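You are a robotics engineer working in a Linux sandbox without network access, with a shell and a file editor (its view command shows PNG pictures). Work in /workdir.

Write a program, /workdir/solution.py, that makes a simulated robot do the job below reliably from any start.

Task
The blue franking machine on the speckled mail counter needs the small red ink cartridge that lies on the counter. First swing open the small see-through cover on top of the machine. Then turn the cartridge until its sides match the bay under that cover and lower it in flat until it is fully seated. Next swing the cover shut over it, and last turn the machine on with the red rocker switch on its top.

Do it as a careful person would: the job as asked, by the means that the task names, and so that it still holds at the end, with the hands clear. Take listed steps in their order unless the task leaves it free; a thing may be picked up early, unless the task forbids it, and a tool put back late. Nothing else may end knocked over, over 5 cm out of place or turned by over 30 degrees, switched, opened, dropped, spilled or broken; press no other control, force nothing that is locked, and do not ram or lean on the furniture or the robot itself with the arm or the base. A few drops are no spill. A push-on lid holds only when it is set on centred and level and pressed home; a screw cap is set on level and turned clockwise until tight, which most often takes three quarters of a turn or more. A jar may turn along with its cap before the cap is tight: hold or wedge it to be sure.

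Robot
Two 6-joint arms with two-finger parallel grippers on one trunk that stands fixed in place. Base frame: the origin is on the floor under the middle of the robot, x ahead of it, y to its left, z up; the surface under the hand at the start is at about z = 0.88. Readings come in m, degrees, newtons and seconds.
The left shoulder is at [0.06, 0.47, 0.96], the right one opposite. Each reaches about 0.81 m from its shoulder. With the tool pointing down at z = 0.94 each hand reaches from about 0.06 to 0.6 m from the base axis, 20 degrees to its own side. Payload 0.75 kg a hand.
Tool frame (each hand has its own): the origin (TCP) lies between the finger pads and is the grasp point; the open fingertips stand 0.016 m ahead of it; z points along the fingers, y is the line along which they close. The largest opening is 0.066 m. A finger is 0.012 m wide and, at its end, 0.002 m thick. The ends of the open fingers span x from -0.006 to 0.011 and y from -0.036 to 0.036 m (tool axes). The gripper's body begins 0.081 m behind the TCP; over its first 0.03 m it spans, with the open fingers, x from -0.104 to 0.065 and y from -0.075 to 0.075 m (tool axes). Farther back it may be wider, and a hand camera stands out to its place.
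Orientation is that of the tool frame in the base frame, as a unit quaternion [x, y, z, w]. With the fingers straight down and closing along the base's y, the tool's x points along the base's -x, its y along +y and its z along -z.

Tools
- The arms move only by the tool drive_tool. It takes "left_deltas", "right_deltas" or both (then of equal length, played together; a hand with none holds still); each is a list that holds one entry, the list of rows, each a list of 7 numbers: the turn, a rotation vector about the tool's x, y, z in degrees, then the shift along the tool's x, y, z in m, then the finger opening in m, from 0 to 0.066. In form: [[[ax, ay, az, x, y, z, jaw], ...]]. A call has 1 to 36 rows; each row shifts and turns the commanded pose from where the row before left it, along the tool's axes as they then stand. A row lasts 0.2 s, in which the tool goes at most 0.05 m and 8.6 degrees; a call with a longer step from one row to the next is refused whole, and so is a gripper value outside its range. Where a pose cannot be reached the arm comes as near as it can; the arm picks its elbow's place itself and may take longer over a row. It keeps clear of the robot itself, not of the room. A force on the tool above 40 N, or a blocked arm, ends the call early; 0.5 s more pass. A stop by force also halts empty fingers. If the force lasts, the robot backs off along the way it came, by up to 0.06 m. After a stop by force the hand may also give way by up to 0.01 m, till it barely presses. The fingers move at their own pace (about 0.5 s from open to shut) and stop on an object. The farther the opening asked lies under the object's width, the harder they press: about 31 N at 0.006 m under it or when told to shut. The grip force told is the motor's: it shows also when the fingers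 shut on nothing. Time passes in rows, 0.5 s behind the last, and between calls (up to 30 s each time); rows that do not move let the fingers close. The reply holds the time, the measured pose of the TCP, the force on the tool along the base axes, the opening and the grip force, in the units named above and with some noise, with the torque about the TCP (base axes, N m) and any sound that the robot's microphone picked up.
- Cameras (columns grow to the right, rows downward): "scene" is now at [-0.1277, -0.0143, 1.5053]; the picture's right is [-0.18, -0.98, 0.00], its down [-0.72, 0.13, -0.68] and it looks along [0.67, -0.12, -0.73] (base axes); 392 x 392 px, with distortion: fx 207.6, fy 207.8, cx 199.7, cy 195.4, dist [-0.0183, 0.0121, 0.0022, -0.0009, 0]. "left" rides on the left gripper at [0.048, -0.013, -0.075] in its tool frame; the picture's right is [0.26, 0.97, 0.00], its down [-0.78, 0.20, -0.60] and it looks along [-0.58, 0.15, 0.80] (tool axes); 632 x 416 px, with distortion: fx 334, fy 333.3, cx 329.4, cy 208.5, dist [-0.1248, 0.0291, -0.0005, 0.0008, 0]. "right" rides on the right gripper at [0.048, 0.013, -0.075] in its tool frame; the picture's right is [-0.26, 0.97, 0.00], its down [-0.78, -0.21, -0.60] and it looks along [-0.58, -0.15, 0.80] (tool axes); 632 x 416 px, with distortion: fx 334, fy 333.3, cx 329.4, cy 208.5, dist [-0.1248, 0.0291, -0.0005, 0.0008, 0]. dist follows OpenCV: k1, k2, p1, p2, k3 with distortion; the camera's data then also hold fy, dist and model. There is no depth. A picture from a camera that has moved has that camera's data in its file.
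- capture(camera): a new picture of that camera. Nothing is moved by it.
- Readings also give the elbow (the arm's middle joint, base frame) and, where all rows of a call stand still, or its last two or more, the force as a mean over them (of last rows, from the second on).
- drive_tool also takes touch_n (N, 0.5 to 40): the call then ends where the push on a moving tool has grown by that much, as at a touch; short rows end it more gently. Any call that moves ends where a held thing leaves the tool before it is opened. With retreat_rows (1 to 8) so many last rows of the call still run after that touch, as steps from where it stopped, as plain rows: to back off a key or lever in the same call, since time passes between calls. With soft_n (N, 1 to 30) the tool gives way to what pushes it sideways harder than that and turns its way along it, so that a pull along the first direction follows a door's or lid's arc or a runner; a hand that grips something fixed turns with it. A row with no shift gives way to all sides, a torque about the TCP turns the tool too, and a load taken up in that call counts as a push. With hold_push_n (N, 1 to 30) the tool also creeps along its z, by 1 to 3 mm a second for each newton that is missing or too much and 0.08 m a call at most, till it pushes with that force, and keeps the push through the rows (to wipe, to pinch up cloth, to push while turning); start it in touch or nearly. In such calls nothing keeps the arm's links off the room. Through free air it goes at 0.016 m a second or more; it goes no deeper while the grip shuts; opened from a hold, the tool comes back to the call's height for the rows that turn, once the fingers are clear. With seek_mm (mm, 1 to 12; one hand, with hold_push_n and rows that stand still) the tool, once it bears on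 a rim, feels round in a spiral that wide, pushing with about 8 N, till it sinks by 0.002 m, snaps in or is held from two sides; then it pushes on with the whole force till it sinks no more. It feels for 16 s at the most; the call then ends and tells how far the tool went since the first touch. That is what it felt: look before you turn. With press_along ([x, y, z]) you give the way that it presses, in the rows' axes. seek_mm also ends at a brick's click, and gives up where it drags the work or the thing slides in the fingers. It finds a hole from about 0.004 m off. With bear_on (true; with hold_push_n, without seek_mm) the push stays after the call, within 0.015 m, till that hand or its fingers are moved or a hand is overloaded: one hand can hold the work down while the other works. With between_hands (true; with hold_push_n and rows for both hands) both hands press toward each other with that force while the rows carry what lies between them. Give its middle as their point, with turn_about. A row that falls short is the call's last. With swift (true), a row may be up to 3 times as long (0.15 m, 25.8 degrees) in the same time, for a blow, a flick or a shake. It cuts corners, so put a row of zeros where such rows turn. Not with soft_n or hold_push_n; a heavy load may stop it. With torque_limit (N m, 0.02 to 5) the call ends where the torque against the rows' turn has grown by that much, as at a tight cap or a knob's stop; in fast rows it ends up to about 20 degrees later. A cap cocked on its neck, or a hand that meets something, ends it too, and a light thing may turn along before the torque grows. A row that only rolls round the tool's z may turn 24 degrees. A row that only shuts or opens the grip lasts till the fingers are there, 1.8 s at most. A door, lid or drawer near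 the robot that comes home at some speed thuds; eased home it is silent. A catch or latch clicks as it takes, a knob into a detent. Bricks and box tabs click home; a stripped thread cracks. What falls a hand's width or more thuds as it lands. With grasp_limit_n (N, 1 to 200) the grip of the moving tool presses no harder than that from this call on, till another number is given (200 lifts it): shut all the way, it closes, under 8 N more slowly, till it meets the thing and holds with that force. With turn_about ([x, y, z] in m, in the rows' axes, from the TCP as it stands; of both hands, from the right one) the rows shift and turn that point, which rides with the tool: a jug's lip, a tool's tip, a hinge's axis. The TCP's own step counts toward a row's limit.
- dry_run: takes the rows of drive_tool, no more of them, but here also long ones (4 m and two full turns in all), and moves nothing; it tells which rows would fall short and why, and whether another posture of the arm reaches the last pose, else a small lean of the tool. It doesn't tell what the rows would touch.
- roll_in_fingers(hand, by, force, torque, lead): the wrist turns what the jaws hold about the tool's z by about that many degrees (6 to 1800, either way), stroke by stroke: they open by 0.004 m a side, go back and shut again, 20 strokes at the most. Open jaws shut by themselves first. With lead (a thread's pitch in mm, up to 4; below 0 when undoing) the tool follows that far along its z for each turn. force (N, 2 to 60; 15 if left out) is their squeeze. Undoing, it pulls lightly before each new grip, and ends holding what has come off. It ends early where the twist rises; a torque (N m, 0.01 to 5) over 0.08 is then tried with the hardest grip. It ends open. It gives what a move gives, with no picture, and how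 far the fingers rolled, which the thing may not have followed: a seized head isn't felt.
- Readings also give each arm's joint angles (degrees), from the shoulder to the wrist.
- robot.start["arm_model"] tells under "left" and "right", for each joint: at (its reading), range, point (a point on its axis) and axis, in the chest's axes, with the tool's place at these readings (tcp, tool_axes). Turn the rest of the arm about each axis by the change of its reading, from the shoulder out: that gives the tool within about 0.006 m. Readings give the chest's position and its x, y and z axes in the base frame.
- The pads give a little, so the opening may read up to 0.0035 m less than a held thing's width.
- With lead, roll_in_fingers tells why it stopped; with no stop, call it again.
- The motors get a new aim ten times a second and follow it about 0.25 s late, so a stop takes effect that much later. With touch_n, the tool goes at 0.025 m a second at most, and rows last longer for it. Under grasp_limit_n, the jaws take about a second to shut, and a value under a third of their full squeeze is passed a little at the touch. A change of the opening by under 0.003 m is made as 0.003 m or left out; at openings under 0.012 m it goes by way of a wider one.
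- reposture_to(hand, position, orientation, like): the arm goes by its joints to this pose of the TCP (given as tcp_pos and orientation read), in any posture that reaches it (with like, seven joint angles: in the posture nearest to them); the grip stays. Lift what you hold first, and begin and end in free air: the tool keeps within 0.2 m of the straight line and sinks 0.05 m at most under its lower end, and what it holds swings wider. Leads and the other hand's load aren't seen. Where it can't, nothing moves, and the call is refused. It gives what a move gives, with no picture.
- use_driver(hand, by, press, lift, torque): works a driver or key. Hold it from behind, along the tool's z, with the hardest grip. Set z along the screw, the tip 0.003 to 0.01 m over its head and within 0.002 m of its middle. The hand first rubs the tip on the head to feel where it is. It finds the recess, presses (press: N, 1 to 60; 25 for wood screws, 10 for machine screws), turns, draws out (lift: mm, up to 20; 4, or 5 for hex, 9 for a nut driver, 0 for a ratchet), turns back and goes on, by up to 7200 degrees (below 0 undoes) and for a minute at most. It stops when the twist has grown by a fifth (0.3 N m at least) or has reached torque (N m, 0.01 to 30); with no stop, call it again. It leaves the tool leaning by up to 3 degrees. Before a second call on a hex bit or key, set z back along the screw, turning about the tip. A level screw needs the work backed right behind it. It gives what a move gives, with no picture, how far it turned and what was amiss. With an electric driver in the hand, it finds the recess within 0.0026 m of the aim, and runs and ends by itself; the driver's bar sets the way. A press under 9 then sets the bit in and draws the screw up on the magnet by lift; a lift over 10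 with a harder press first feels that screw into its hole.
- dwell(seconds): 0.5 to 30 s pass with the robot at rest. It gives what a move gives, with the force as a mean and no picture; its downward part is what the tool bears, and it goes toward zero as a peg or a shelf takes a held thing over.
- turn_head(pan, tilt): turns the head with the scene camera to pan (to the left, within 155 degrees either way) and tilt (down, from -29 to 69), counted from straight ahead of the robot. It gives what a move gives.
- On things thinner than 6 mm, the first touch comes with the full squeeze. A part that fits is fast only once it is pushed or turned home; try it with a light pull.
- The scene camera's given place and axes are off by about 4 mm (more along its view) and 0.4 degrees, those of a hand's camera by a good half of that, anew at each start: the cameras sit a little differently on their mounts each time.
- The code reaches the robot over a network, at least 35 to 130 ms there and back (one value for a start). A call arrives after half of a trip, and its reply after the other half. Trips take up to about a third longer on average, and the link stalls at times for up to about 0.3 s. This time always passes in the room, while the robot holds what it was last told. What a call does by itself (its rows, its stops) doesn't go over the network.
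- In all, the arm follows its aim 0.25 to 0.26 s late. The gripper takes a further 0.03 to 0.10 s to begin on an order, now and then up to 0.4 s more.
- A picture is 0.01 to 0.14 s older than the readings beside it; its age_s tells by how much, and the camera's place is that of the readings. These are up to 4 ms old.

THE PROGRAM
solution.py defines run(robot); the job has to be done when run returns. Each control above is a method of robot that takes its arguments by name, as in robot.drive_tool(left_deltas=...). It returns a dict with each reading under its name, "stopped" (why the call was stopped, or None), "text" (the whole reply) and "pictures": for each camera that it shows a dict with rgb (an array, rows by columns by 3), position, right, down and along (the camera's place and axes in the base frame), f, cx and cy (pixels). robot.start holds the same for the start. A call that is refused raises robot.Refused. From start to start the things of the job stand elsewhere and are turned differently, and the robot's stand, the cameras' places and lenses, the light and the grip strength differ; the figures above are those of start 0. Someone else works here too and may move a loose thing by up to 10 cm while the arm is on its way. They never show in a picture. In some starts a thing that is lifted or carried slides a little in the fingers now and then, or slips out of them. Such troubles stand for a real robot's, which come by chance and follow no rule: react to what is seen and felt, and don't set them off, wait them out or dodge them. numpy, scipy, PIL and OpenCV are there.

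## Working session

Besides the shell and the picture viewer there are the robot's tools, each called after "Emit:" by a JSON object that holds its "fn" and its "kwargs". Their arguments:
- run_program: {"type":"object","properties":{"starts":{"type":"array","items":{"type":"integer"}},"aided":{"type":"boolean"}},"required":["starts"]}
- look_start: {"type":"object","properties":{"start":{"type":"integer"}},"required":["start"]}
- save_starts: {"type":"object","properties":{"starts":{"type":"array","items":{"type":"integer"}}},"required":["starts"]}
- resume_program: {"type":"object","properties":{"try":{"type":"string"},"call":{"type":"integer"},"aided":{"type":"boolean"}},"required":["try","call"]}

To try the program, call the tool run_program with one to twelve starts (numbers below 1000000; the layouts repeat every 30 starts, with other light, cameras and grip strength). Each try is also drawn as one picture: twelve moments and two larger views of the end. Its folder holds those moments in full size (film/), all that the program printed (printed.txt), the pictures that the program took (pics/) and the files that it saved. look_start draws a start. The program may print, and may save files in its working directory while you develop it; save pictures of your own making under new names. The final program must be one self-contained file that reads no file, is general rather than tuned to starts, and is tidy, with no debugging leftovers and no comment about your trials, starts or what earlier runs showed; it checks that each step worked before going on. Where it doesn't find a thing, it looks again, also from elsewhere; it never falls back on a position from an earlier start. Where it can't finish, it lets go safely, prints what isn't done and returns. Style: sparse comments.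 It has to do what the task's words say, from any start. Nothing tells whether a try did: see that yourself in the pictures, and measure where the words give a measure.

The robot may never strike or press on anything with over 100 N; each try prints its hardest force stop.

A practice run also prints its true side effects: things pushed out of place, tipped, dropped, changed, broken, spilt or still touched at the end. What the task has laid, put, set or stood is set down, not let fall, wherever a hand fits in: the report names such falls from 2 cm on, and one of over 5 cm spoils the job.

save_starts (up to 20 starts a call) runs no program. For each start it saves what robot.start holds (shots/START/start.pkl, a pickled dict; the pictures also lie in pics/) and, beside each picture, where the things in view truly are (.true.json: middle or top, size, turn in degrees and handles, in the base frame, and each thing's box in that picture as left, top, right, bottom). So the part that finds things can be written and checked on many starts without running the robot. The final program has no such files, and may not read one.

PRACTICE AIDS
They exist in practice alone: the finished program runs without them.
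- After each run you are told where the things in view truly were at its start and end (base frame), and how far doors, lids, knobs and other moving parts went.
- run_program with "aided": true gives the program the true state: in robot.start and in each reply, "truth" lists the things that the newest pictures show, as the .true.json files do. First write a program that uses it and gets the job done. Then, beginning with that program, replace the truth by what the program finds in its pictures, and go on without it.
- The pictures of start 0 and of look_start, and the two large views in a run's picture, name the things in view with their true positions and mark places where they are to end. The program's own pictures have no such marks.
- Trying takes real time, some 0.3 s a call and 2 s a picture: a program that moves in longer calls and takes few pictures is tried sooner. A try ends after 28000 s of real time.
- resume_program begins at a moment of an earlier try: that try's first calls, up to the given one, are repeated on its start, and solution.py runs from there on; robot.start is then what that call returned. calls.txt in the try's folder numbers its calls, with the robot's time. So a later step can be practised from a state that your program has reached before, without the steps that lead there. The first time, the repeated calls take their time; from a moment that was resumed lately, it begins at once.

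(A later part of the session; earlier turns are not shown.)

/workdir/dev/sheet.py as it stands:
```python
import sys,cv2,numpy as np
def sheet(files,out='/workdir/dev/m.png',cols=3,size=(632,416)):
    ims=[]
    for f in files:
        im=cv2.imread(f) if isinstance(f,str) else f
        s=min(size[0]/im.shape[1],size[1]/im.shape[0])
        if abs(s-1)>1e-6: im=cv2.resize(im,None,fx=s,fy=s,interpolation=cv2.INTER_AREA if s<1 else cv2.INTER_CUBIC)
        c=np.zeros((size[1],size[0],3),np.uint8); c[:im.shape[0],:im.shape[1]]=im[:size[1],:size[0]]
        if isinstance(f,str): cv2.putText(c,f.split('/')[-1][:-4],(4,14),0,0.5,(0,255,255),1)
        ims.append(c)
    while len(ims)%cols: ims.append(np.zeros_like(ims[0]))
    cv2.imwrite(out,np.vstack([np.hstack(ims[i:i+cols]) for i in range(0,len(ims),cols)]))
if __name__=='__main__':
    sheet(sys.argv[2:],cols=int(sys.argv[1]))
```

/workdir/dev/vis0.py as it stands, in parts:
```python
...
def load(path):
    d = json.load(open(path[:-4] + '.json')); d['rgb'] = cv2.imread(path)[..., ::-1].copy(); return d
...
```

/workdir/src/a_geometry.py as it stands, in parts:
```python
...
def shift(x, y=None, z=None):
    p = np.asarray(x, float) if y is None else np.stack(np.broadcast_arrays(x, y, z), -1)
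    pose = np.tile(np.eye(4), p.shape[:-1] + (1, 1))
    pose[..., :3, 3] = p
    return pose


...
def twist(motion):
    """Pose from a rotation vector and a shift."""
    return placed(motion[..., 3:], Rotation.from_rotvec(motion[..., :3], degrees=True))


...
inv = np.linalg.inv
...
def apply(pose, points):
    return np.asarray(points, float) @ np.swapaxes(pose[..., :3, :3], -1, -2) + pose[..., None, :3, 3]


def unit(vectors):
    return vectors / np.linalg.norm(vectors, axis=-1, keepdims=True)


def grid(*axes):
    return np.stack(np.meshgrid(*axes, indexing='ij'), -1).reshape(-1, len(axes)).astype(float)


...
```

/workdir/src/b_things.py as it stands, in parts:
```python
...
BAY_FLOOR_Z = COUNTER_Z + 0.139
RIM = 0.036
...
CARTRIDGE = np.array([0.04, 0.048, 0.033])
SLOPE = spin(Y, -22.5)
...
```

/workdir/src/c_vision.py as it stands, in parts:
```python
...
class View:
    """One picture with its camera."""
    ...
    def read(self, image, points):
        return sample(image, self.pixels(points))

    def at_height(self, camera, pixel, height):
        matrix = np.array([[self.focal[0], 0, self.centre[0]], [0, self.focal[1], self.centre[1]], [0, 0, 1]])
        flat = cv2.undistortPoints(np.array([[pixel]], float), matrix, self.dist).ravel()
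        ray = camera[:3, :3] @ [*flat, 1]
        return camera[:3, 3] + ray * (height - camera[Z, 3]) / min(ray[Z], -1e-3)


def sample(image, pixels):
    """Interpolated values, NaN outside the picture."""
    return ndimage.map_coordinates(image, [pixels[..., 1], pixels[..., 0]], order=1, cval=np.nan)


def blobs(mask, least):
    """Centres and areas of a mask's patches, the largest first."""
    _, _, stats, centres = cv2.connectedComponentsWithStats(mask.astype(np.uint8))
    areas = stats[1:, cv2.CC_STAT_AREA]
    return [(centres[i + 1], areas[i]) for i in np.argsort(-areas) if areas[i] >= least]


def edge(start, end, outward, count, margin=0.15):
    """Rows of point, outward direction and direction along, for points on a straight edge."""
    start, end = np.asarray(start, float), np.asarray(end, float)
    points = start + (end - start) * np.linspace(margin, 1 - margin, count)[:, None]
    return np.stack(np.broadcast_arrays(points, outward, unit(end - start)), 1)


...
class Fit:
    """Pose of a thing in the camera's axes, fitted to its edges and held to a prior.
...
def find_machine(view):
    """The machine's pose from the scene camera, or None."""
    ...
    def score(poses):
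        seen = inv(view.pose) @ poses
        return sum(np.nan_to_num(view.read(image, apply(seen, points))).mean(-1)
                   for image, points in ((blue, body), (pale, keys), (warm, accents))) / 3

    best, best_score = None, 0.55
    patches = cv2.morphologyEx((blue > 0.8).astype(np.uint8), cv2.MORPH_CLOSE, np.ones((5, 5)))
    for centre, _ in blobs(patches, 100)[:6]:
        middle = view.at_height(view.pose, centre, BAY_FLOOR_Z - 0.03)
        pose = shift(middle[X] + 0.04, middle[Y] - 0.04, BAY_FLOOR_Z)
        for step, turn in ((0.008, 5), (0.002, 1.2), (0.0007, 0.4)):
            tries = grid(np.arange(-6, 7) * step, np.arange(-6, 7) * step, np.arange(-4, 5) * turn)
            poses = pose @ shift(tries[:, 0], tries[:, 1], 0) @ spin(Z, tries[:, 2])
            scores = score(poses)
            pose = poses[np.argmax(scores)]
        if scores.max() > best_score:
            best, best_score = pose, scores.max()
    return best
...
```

View /workdir/dev/m.png

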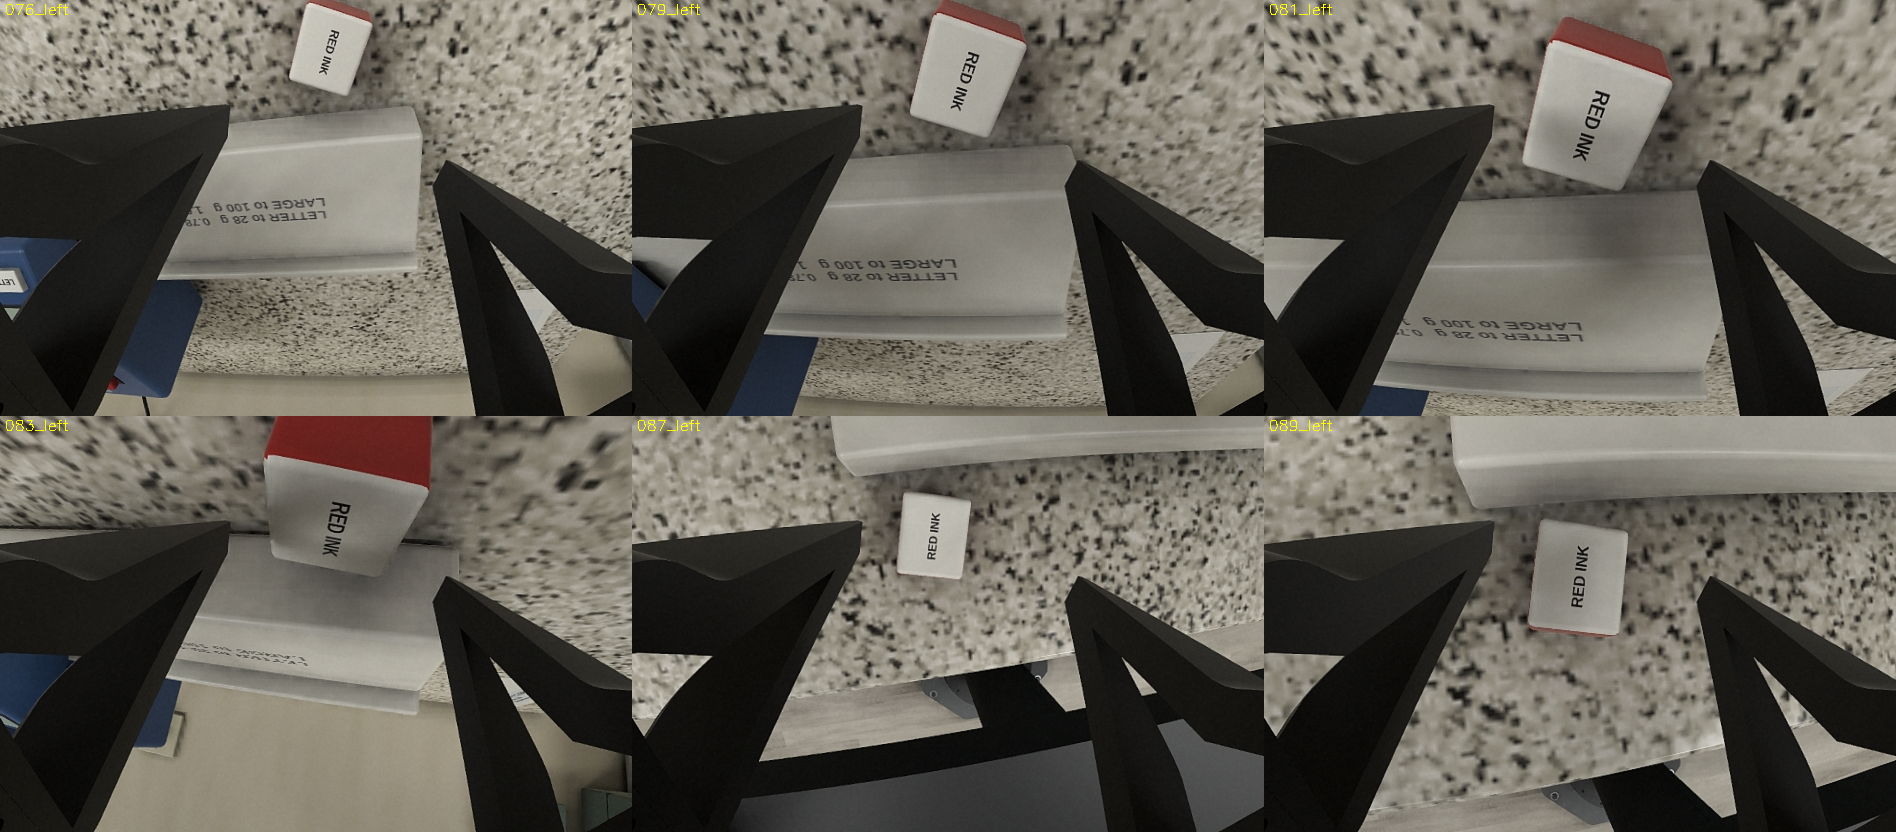

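```bash
cd /workdir; python3 - <<'E'
import re
s=open('src/c_vision.py').read()
s=s.replace('''    def at_height(self, camera, pixel, height):
        matrix = np.array([[self.focal[0], 0, self.centre[0]], [0, self.focal[1], self.centre[1]], [0, 0, 1]])
        flat = cv2.undistortPoints(np.array([[pixel]], float), matrix, self.dist).ravel()
        ray = camera[:3, :3] @ [*flat, 1]
        return camera[:3, 3] + ray * (height - camera[Z, 3]) / min(ray[Z], -1e-3)
''','''    def rays(self, pixels):
        """Lines of sight through pixels, in the camera's axes."""
        flat = (np.reshape(pixels, (-1, 1, 2)) - self.centre) / self.focal
        return unit(np.insert(cv2.undistortPoints(flat, np.eye(3), self.dist)[:, 0], 2, 1, 1))

    def redness(self):
        return np.clip((self.red - np.maximum(self.green, self.blue)) / (self.red + self.green + 0.15) / 0.3, 0, 1)
''')
s=s.replace('''        middle = view.at_height(view.pose, centre, BAY_FLOOR_Z - 0.03)
''','''        ray = view.pose[:3, :3] @ view.rays(centre)[0]
        middle = view.pose[:3, 3] + ray * (BAY_FLOOR_Z - 0.03 - view.pose[Z, 3]) / min(ray[Z], -1e-3)
''')
s=s.rstrip('\n')+'''


def search_cartridge(view, poses, turn=8, slide=0.006):
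    """The pose, grown from the given ones, whose red sides and white top best explain the picture."""
    random = np.random.default_rng(0)
    middle = poses[:, :3, 3].mean(0)
    spots = grid(*[np.linspace(-1, 1, 44)] * 2) + random.uniform(-0.02, 0.02, (44 * 44, 2))
    pixels = view.pixels(middle) + spots * view.focal * 0.06 / max(middle[Z], 0.06)
    pale = np.minimum(view.red, view.blue)
    rough = ndimage.maximum_filter(pale, 5) - ndimage.minimum_filter(pale, 5)
    red, bright, rough, light = (sample(image, pixels) for image in (view.redness(), pale, rough, view.red + view.blue))
    useful = light > 0.25 + 0 * red
    if useful.sum() < 50:
        return poses[0]
    as_side = (2 * red - 1)[useful]
    as_top = np.where(bright > 0.4, np.clip(0.5 - 6 * rough / np.maximum(bright, 0.1), -0.5, 0.25), -1)[useful]
    rays = view.rays(pixels[useful]).astype(np.float32)

    def score(batch):
        back = inv(batch).astype(np.float32)
        pace = 1 / (back[:, :3, :3] @ rays.T + 1e-9)
        centre, half = -back[:, :3, 3:] * pace, np.abs(pace) * np.float32(CARTRIDGE / 2)[:, None]
        entry = (centre - half).max(1)
        hit = entry < (centre + half).min(1)
        top = hit & (entry == centre[:, Z] - half[:, Z]) & (pace[:, Z] < 0)
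        return (hit & ~top) @ as_side + top @ as_top

    for scale in 0.7 ** np.arange(7):
        scores = np.concatenate([score(poses[first:first + 300]) for first in range(0, len(poses), 300)])
        best = poses[np.argsort(-scores)[:3 + int(37 * scale)]]
        jolts = random.normal(size=(500, 6)) * np.repeat([turn, slide], 3) * scale
        poses = np.concatenate([best, best[np.arange(500) % len(best)] @ twist(jolts)])
    return best[0]


def fit_cartridge(view, pose, prior, spread):
    """The cartridge's pose from its outline, starting at pose."""
    red, pale = view.red - view.green, np.minimum(view.red, view.blue)
    normals = np.vstack([np.eye(3), -np.eye(3)])

    def outline(pose):
        eye = inv(pose)[:3, 3]
        shows = np.sum(unit(eye - normals * CARTRIDGE / 2) * normals, 1) > 0.06
        sides, top = [np.empty((0, 3, 3))], [np.empty((0, 3, 3))]
        for face, beyond in itertools.permutations(range(6), 2):
            along = np.cross(normals[face], normals[beyond])
            if shows[face] and along.any() and (not shows[beyond] or beyond == Z):
                corner = normals[face] + normals[beyond]
                ends = (corner - along) * CARTRIDGE / 2, (corner + along) * CARTRIDGE / 2
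                (top if face == Z else sides).append(edge(*ends, normals[beyond], 10))
        return [(red, np.vstack(sides), 0.05, 1.5, 0.8), (pale, np.vstack(top), 0.04, 4.5, 1.2)]

    return Fit(view, outline, pose, prior, spread, (8, 6, 4, 3, 2))

'''
s=s.replace("useful = light > 0.25 + 0 * red","useful = light > 0.3")
open('src/c_vision.py','w').write(s)
E
cat > src/e_room.py <<'E'
# ---------------------------------------------------------------- keeping clear

def block(x, y, z, frame=np.eye(4)):
    """A box from its spans: its pose and half sizes."""
    low, high = np.array([x, y, z], float).T
    return frame @ shift((low + high) / 2), (high - low) / 2


MACHINE_BLOCKS = [
    block((-0.052, 0.075), (-0.068, 0.168), (-0.14, -0.005)),
    block((-0.034, 0.04), (0.05, 0.137), (-0.14, 0.003)),
    block((-0.027, 0.027), (-0.031, 0.031), (-0.14, RIM)),
    block((-0.02, 0.06), (-0.068, 0.13), (-0.05, 0), shift(-0.1124, 0, -0.024) @ SLOPE),
    block((-0.136, -0.05), (-0.068, 0.13), (-0.14, -0.035)),
    block((-0.171, -0.045), (-0.25, 0.43), (-0.14, -0.089)),
    block((-0.057, -0.043), (-0.25, 0.43), (-0.14, -0.078))]
SHUT_COVER_BLOCK = block((-0.035, 0.028), (-0.033, 0.033), (RIM, 0.041))
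OPEN_COVER_BLOCK = block((0.024, 0.04), (-0.033, 0.033), (RIM, 0.1))
COUNTER_EDGE = -0.32
COUNTER_BLOCKS = [block((COUNTER_EDGE, 0.3), (-1, 1), (-1, -0.139)), block((-0.3, 0.3), (-1, -0.42), (-1, 0.095))]
STAND_BLOCK = block((-0.5, 0.18), (-0.7, 0.7), (0, 0.833))

# (x, z, thickness) round a finger
FINGER = np.array([(-0.002, 0.016, 0.002), (0.009, 0.016, 0.002), (-0.007, -0.01, 0.011), (0.018, -0.01, 0.011),
                   (-0.012, -0.028, 0.018), (-0.018, -0.045, 0.024), (0.03, -0.045, 0.024), (-0.022, -0.06, 0.028)])
BODY = np.vstack([grid([-0.035, 0.035], [-0.075, -0.038, 0, 0.038, 0.075], [-0.081, -0.111]),
                  grid([0.05, 0.067], [-0.03, 0, 0.03], [-0.066, -0.1]),
                  *(grid([x], [-0.023, 0, 0.023], [z]) for x, z in
                    ((-0.058, -0.085), (-0.081, -0.089), (-0.104, -0.093), (-0.112, -0.12))),
                  grid([-0.04, 0.04], [-0.04, 0.04], [-0.15, -0.2, -0.24])])
CORNERS = grid(*[[-0.5, 0, 0.5]] * 3) * CARTRIDGE


def hand_points(opening, held=None):
    """Points on the hand's skin, and on the cartridge if it is held at this pose."""
    x, z, thickness = FINGER.T
    fingers = [np.stack([x, sign * (opening / 2 + out * thickness), z], 1) for sign in (1, -1) for out in (0, 1)]
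    return np.vstack([*fingers, BODY] + ([] if held is None else [apply(held, CORNERS)]))


class Room:
    """What the arms have to keep clear of."""

    def __init__(self, machine):
        self.machine = self.counter = machine
        self.cover_open = False
        self.cartridge = None

    def distance(self, points):
        cover = OPEN_COVER_BLOCK if self.cover_open else SHUT_COVER_BLOCK
        blocks = ([(self.machine @ pose, half) for pose, half in MACHINE_BLOCKS + [cover]]
                  + [(self.counter @ pose, half) for pose, half in COUNTER_BLOCKS] + [STAND_BLOCK])
        nearest = np.inf
        for pose, half in blocks:
            beyond = np.abs(apply(inv(pose), points.reshape(-1, 3))) - half
            nearest = np.minimum(nearest, np.linalg.norm(np.maximum(beyond, 0), axis=1) + np.minimum(beyond.max(1), 0))
        return nearest.reshape(points.shape[:-1])

    def first_hit(self, camera, ray, radius=0.017):
        """Where a ball that flies along a camera's ray meets something, or None."""
        points = apply(camera, np.arange(0.05, 1.5, 0.003)[:, None] * ray)
        touching = self.distance(points) < radius
        return points[np.argmax(touching)] if touching.any() else None

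E
cat > dev/t5.py <<'E'
import pickle,glob,sys,json
sys.path.insert(0,'/workdir/dev')
from sheet import sheet
exec(''.join(open(f).read() for f in sorted(glob.glob('/workdir/src/[a-e]_*.py'))))
np.set_printoptions(precision=1,suppress=True,linewidth=200)
ims=[]
for n in range(30):
    st=pickle.load(open(f'/workdir/shots/{n}/start.pkl','rb')); v=View(st['pictures']['scene']); M=find_machine(v); room=Room(M)
    tr=json.load(open(f'/workdir/shots/{n}/pics/000_scene.true.json')); tr=tr['things'] if isinstance(tr,dict) else tr
    c=np.array(next(t for t in tr if 'cartridge' in t['name'])['centre'])
    out=[]
    for px,a in blobs(v.redness()>0.6,4):
        p=room.first_hit(v.pose,v.rays(px)[0])
        if p is None: continue
        m=apply(inv(M),[p])[0]
        if abs(p[1])<0.7 and 0.15<p[0]<0.85: out.append((int(a*(np.linalg.norm(p-v.pose[:3,3])/v.focal[0]*1e3)**2),(p-c)*1e3 if np.linalg.norm(p-c)<0.05 else tuple(np.round(m,2).tolist())))
    print(n,out)
    if n in (0,1,7,13,21,25):
        im=cv2.resize(cv2.cvtColor(np.asarray(st['pictures']['scene']['rgb']),cv2.COLOR_RGB2BGR),None,fx=3,fy=3,interpolation=cv2.INTER_CUBIC)
        P=[apply(M,grid([COUNTER_EDGE],np.linspace(-.5,.7,25),[-0.139])),grid([0.18],np.linspace(-.5,.5,21),[.833])]+[apply(M@p,grid(*[[-1,1]]*3)*h) for p,h in MACHINE_BLOCKS[-2:-1]]
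        for u in v.pixels(apply(inv(v.pose),np.vstack(P))): cv2.circle(im,tuple((u*3+1).astype(int).tolist()),2,(0,255,0),-1)
        ims.append(im[300:860,130:1076])
sheet(ims,cols=2,size=(946,560))
E
python3 dev/t5.py
```

```text
0 [(16645, (0.08, 0.85, -0.12)), (757, array([-18. ,  -9.3,  -1.3])), (818, (-0.04, -0.4, -0.03)), (544, (-0.04, -0.41, 0.11))]
1 [(14367, (0.08, 0.85, -0.12)), (2058, (-0.03, -0.4, -0.01)), (593, array([-14.3,   7. ,  -1.3])), (85, (-0.01, 0.13, 0.02))]
2 [(1132, (-0.04, -0.4, -0.03)), (549, array([-20.4,   3.5,  -1.2])), (684, (-0.04, -0.41, 0.11)), (68, (-0.01, 0.13, 0.02))]
3 [(2271, (-0.04, -0.4, -0.01)), (579, array([-18.7,  -7.9,   0.3]))]
4 [(3599, (-0.03, -0.4, 0.0)), (705, array([-26.8,  -6.7,   0.5])), (107, (-0.01, 0.13, 0.02)), (65, (-0.12, -0.04, -0.01))]
5 [(2543, (-0.02, -0.4, -0.0)), (583, array([-22.,   5.,  -1.]))]
6 [(5112, (-0.07, -0.4, 0.09)), (3545, (0.02, 0.76, -0.12)), (761, array([-16.4, -10.2,   0.8])), (109, (-0.01, 0.13, 0.02))]
7 [(6507, (-0.08, -0.44, 0.11)), (1109, array([-8.4, -6.2,  0.7]))]
8 [(3633, (-0.07, -0.4, 0.09)), (299, array([-13.3, -10.1,  -0.4]))]
9 [(3718, (-0.07, -0.4, 0.08)), (5387, (0.05, 0.76, -0.12)), (606, array([-25.9,  -3.5,   0.1])), (284, (-0.03, -0.55, 0.11)), (98, (-0.01, 0.13, 0.02)), (55, (-0.13, -0.03, -0.01))]
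10 [(1142, (-0.03, -0.4, -0.04)), (727, (-0.03, -0.4, 0.03)), (299, array([-31.4,   5. ,  -0.1]))]
11 [(11926, (-0.0, 0.77, -0.12)), (460, array([-20.8,   6.8,   0.9])), (239, (-0.05, -0.4, -0.03))]
12 [(12936, (-0.01, 0.77, -0.12)), (1142, (-0.04, -0.4, 0.01)), (527, array([-18.7,   1.8,  -0.6]))]
13 [(4714, (-0.05, -0.4, 0.06)), (495, array([-15.9, -19. ,   0.6])), (751, (-0.03, 0.71, -0.12)), (62, (-0.13, -0.05, -0.01))]
14 [(2593, (-0.03, -0.4, -0.02)), (877, (-0.04, -0.41, 0.11)), (505, array([-28.4, -12.9,   0.7])), (116, (-0.12, -0.04, -0.01))]
15 [(17005, (0.04, 0.82, -0.12)), (656, array([-18.2,  -3.9,  -0.7]))]
16 [(4878, (-0.05, -0.4, 0.07)), (777, array([-12.5,  -7.3,   0.7])), (95, (-0.12, -0.05, -0.01)), (98, (-0.01, 0.13, 0.02))]
17 [(2042, (-0.03, -0.4, -0.01)), (514, array([-13.5,   6.9,  -0.8])), (120, (-0.12, -0.05, -0.01)), (66, (-0.01, 0.13, 0.02))]
18 [(541, array([-11. ,  -0. ,  -1.2])), (479, (-0.04, -0.4, -0.06)), (109, (-0.13, -0.04, -0.01))]
19 [(6924, (-0.07, -0.4, 0.08)), (1850, (0.02, 0.74, -0.12)), (591, array([-18.5, -10.5,  -1.1]))]
20 [(3381, (-0.04, -0.4, 0.02)), (553, array([-19.5,   1.2,  -0.1])), (169, (-0.13, -0.03, -0.01)), (85, (-0.01, 0.13, 0.02))]
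21 [(729, array([-12.6,  -1.8,   0.8])), (974, (-0.04, -0.4, 0.09))]
22 [(1318, (-0.05, -0.42, 0.11)), (1326, (-0.05, -0.4, -0.03)), (681, array([-13.2,  -9. ,   1. ]))]
23 [(511, array([-22.7,  -0.2,   0.8])), (786, (-0.03, -0.41, 0.11)), (724, (-0.04, -0.4, -0.04))]
24 [(1716, (-0.04, -0.42, 0.11)), (1454, (-0.04, -0.4, -0.03)), (622, array([-26. ,  -9. ,   0.5])), (98, (-0.13, -0.03, -0.01))]
25 [(2863, (-0.05, -0.4, 0.05)), (680, array([-7.6,  5.7, -0.2])), (343, (-0.04, -0.46, 0.11))]
26 [(2166, (-0.04, -0.4, 0.01)), (650, array([ -7.8, -10. ,   0.2])), (555, (-0.04, -0.4, 0.09))]
27 [(5554, (-0.06, -0.4, 0.08)), (2208, (0.01, 0.74, -0.12)), (372, array([-20.2,  10.9,   0.2])), (75, (-0.01, 0.13, 0.02))]
28 [(581, array([-20.2,  -8.3,  -0.8])), (114, (-0.01, 0.13, 0.02)), (119, (-0.04, -0.4, -0.0))]
29 [(4479, (-0.09, -0.45, 0.11)), (2870, (-0.21, -0.66, 0.11)), (1846, (-0.0, 0.71, -0.12)), (597, array([-24.5,  -3.9,  -0.7]))]
```

View /workdir/dev/m.png

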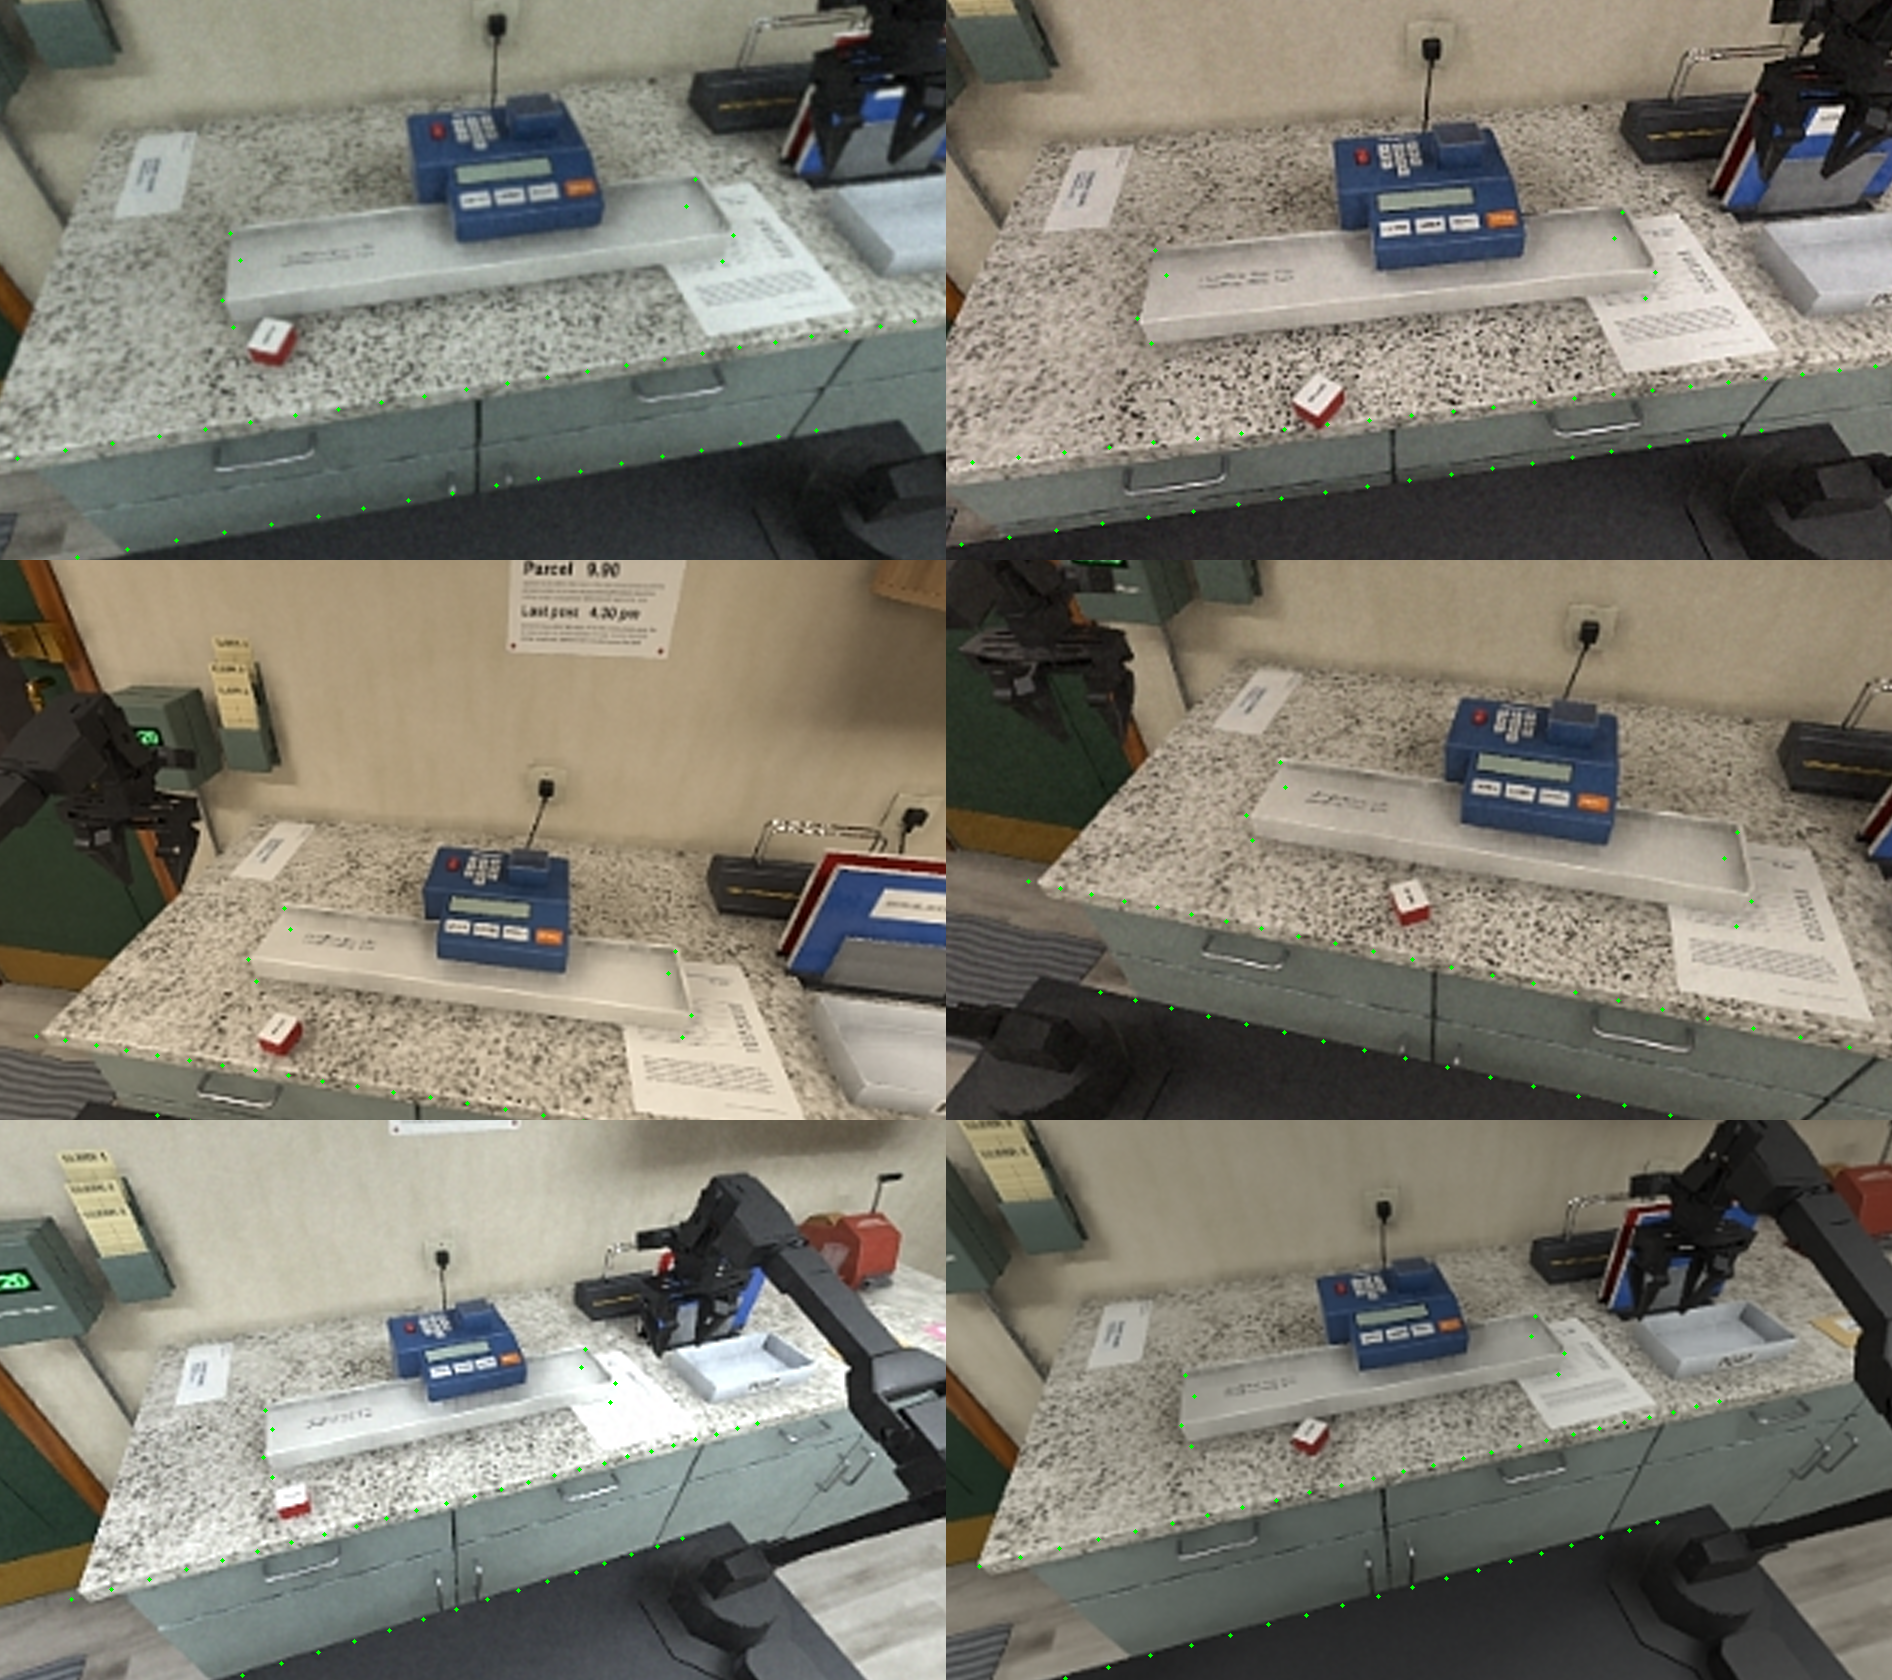

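```bash
cd /workdir; python3 - <<'E'
import pickle,numpy as np,cv2,sys,glob
sys.path.insert(0,'dev')
from sheet import sheet
exec(''.join(open(f).read() for f in sorted(glob.glob('/workdir/src/[a-e]_*.py'))))
L=pickle.load(open('runs/006_start1/log.pkl','rb'))
ims=[]
for i in (0,24,11,3,5,6):
    e=L[i]; v=View(e['pic']); im=cv2.cvtColor(np.asarray(e['pic']['rgb']),cv2.COLOR_RGB2BGR)
    c=v.pixels(apply(e['fit'],[[-0.015,0.0,0.035]]))[0]; s=2.4 if i in (3,5,6) else 3.4
    A=np.array([[s,0,316-s*c[0]],[0,s,208-s*c[1]]]); z=cv2.convertScaleAbs(cv2.warpAffine(im,A,(632,416),flags=cv2.INTER_CUBIC),alpha=1.6)
    for p in apply(e['fit'],[[-0.0347,y,zz] for y in (-.033,.033) for zz in (.0375,.0405)]+[[x,y,.036] for x in (-.023,.023) for y in (-.027,.027)]):
        u=v.pixels(p)*s+A[:,2]; cv2.circle(z,tuple(np.round(u).astype(int).tolist()),2,(0,255,0),-1)
    ims.append(z)
sheet(ims,cols=3)
E
```

```text
(no output)
```

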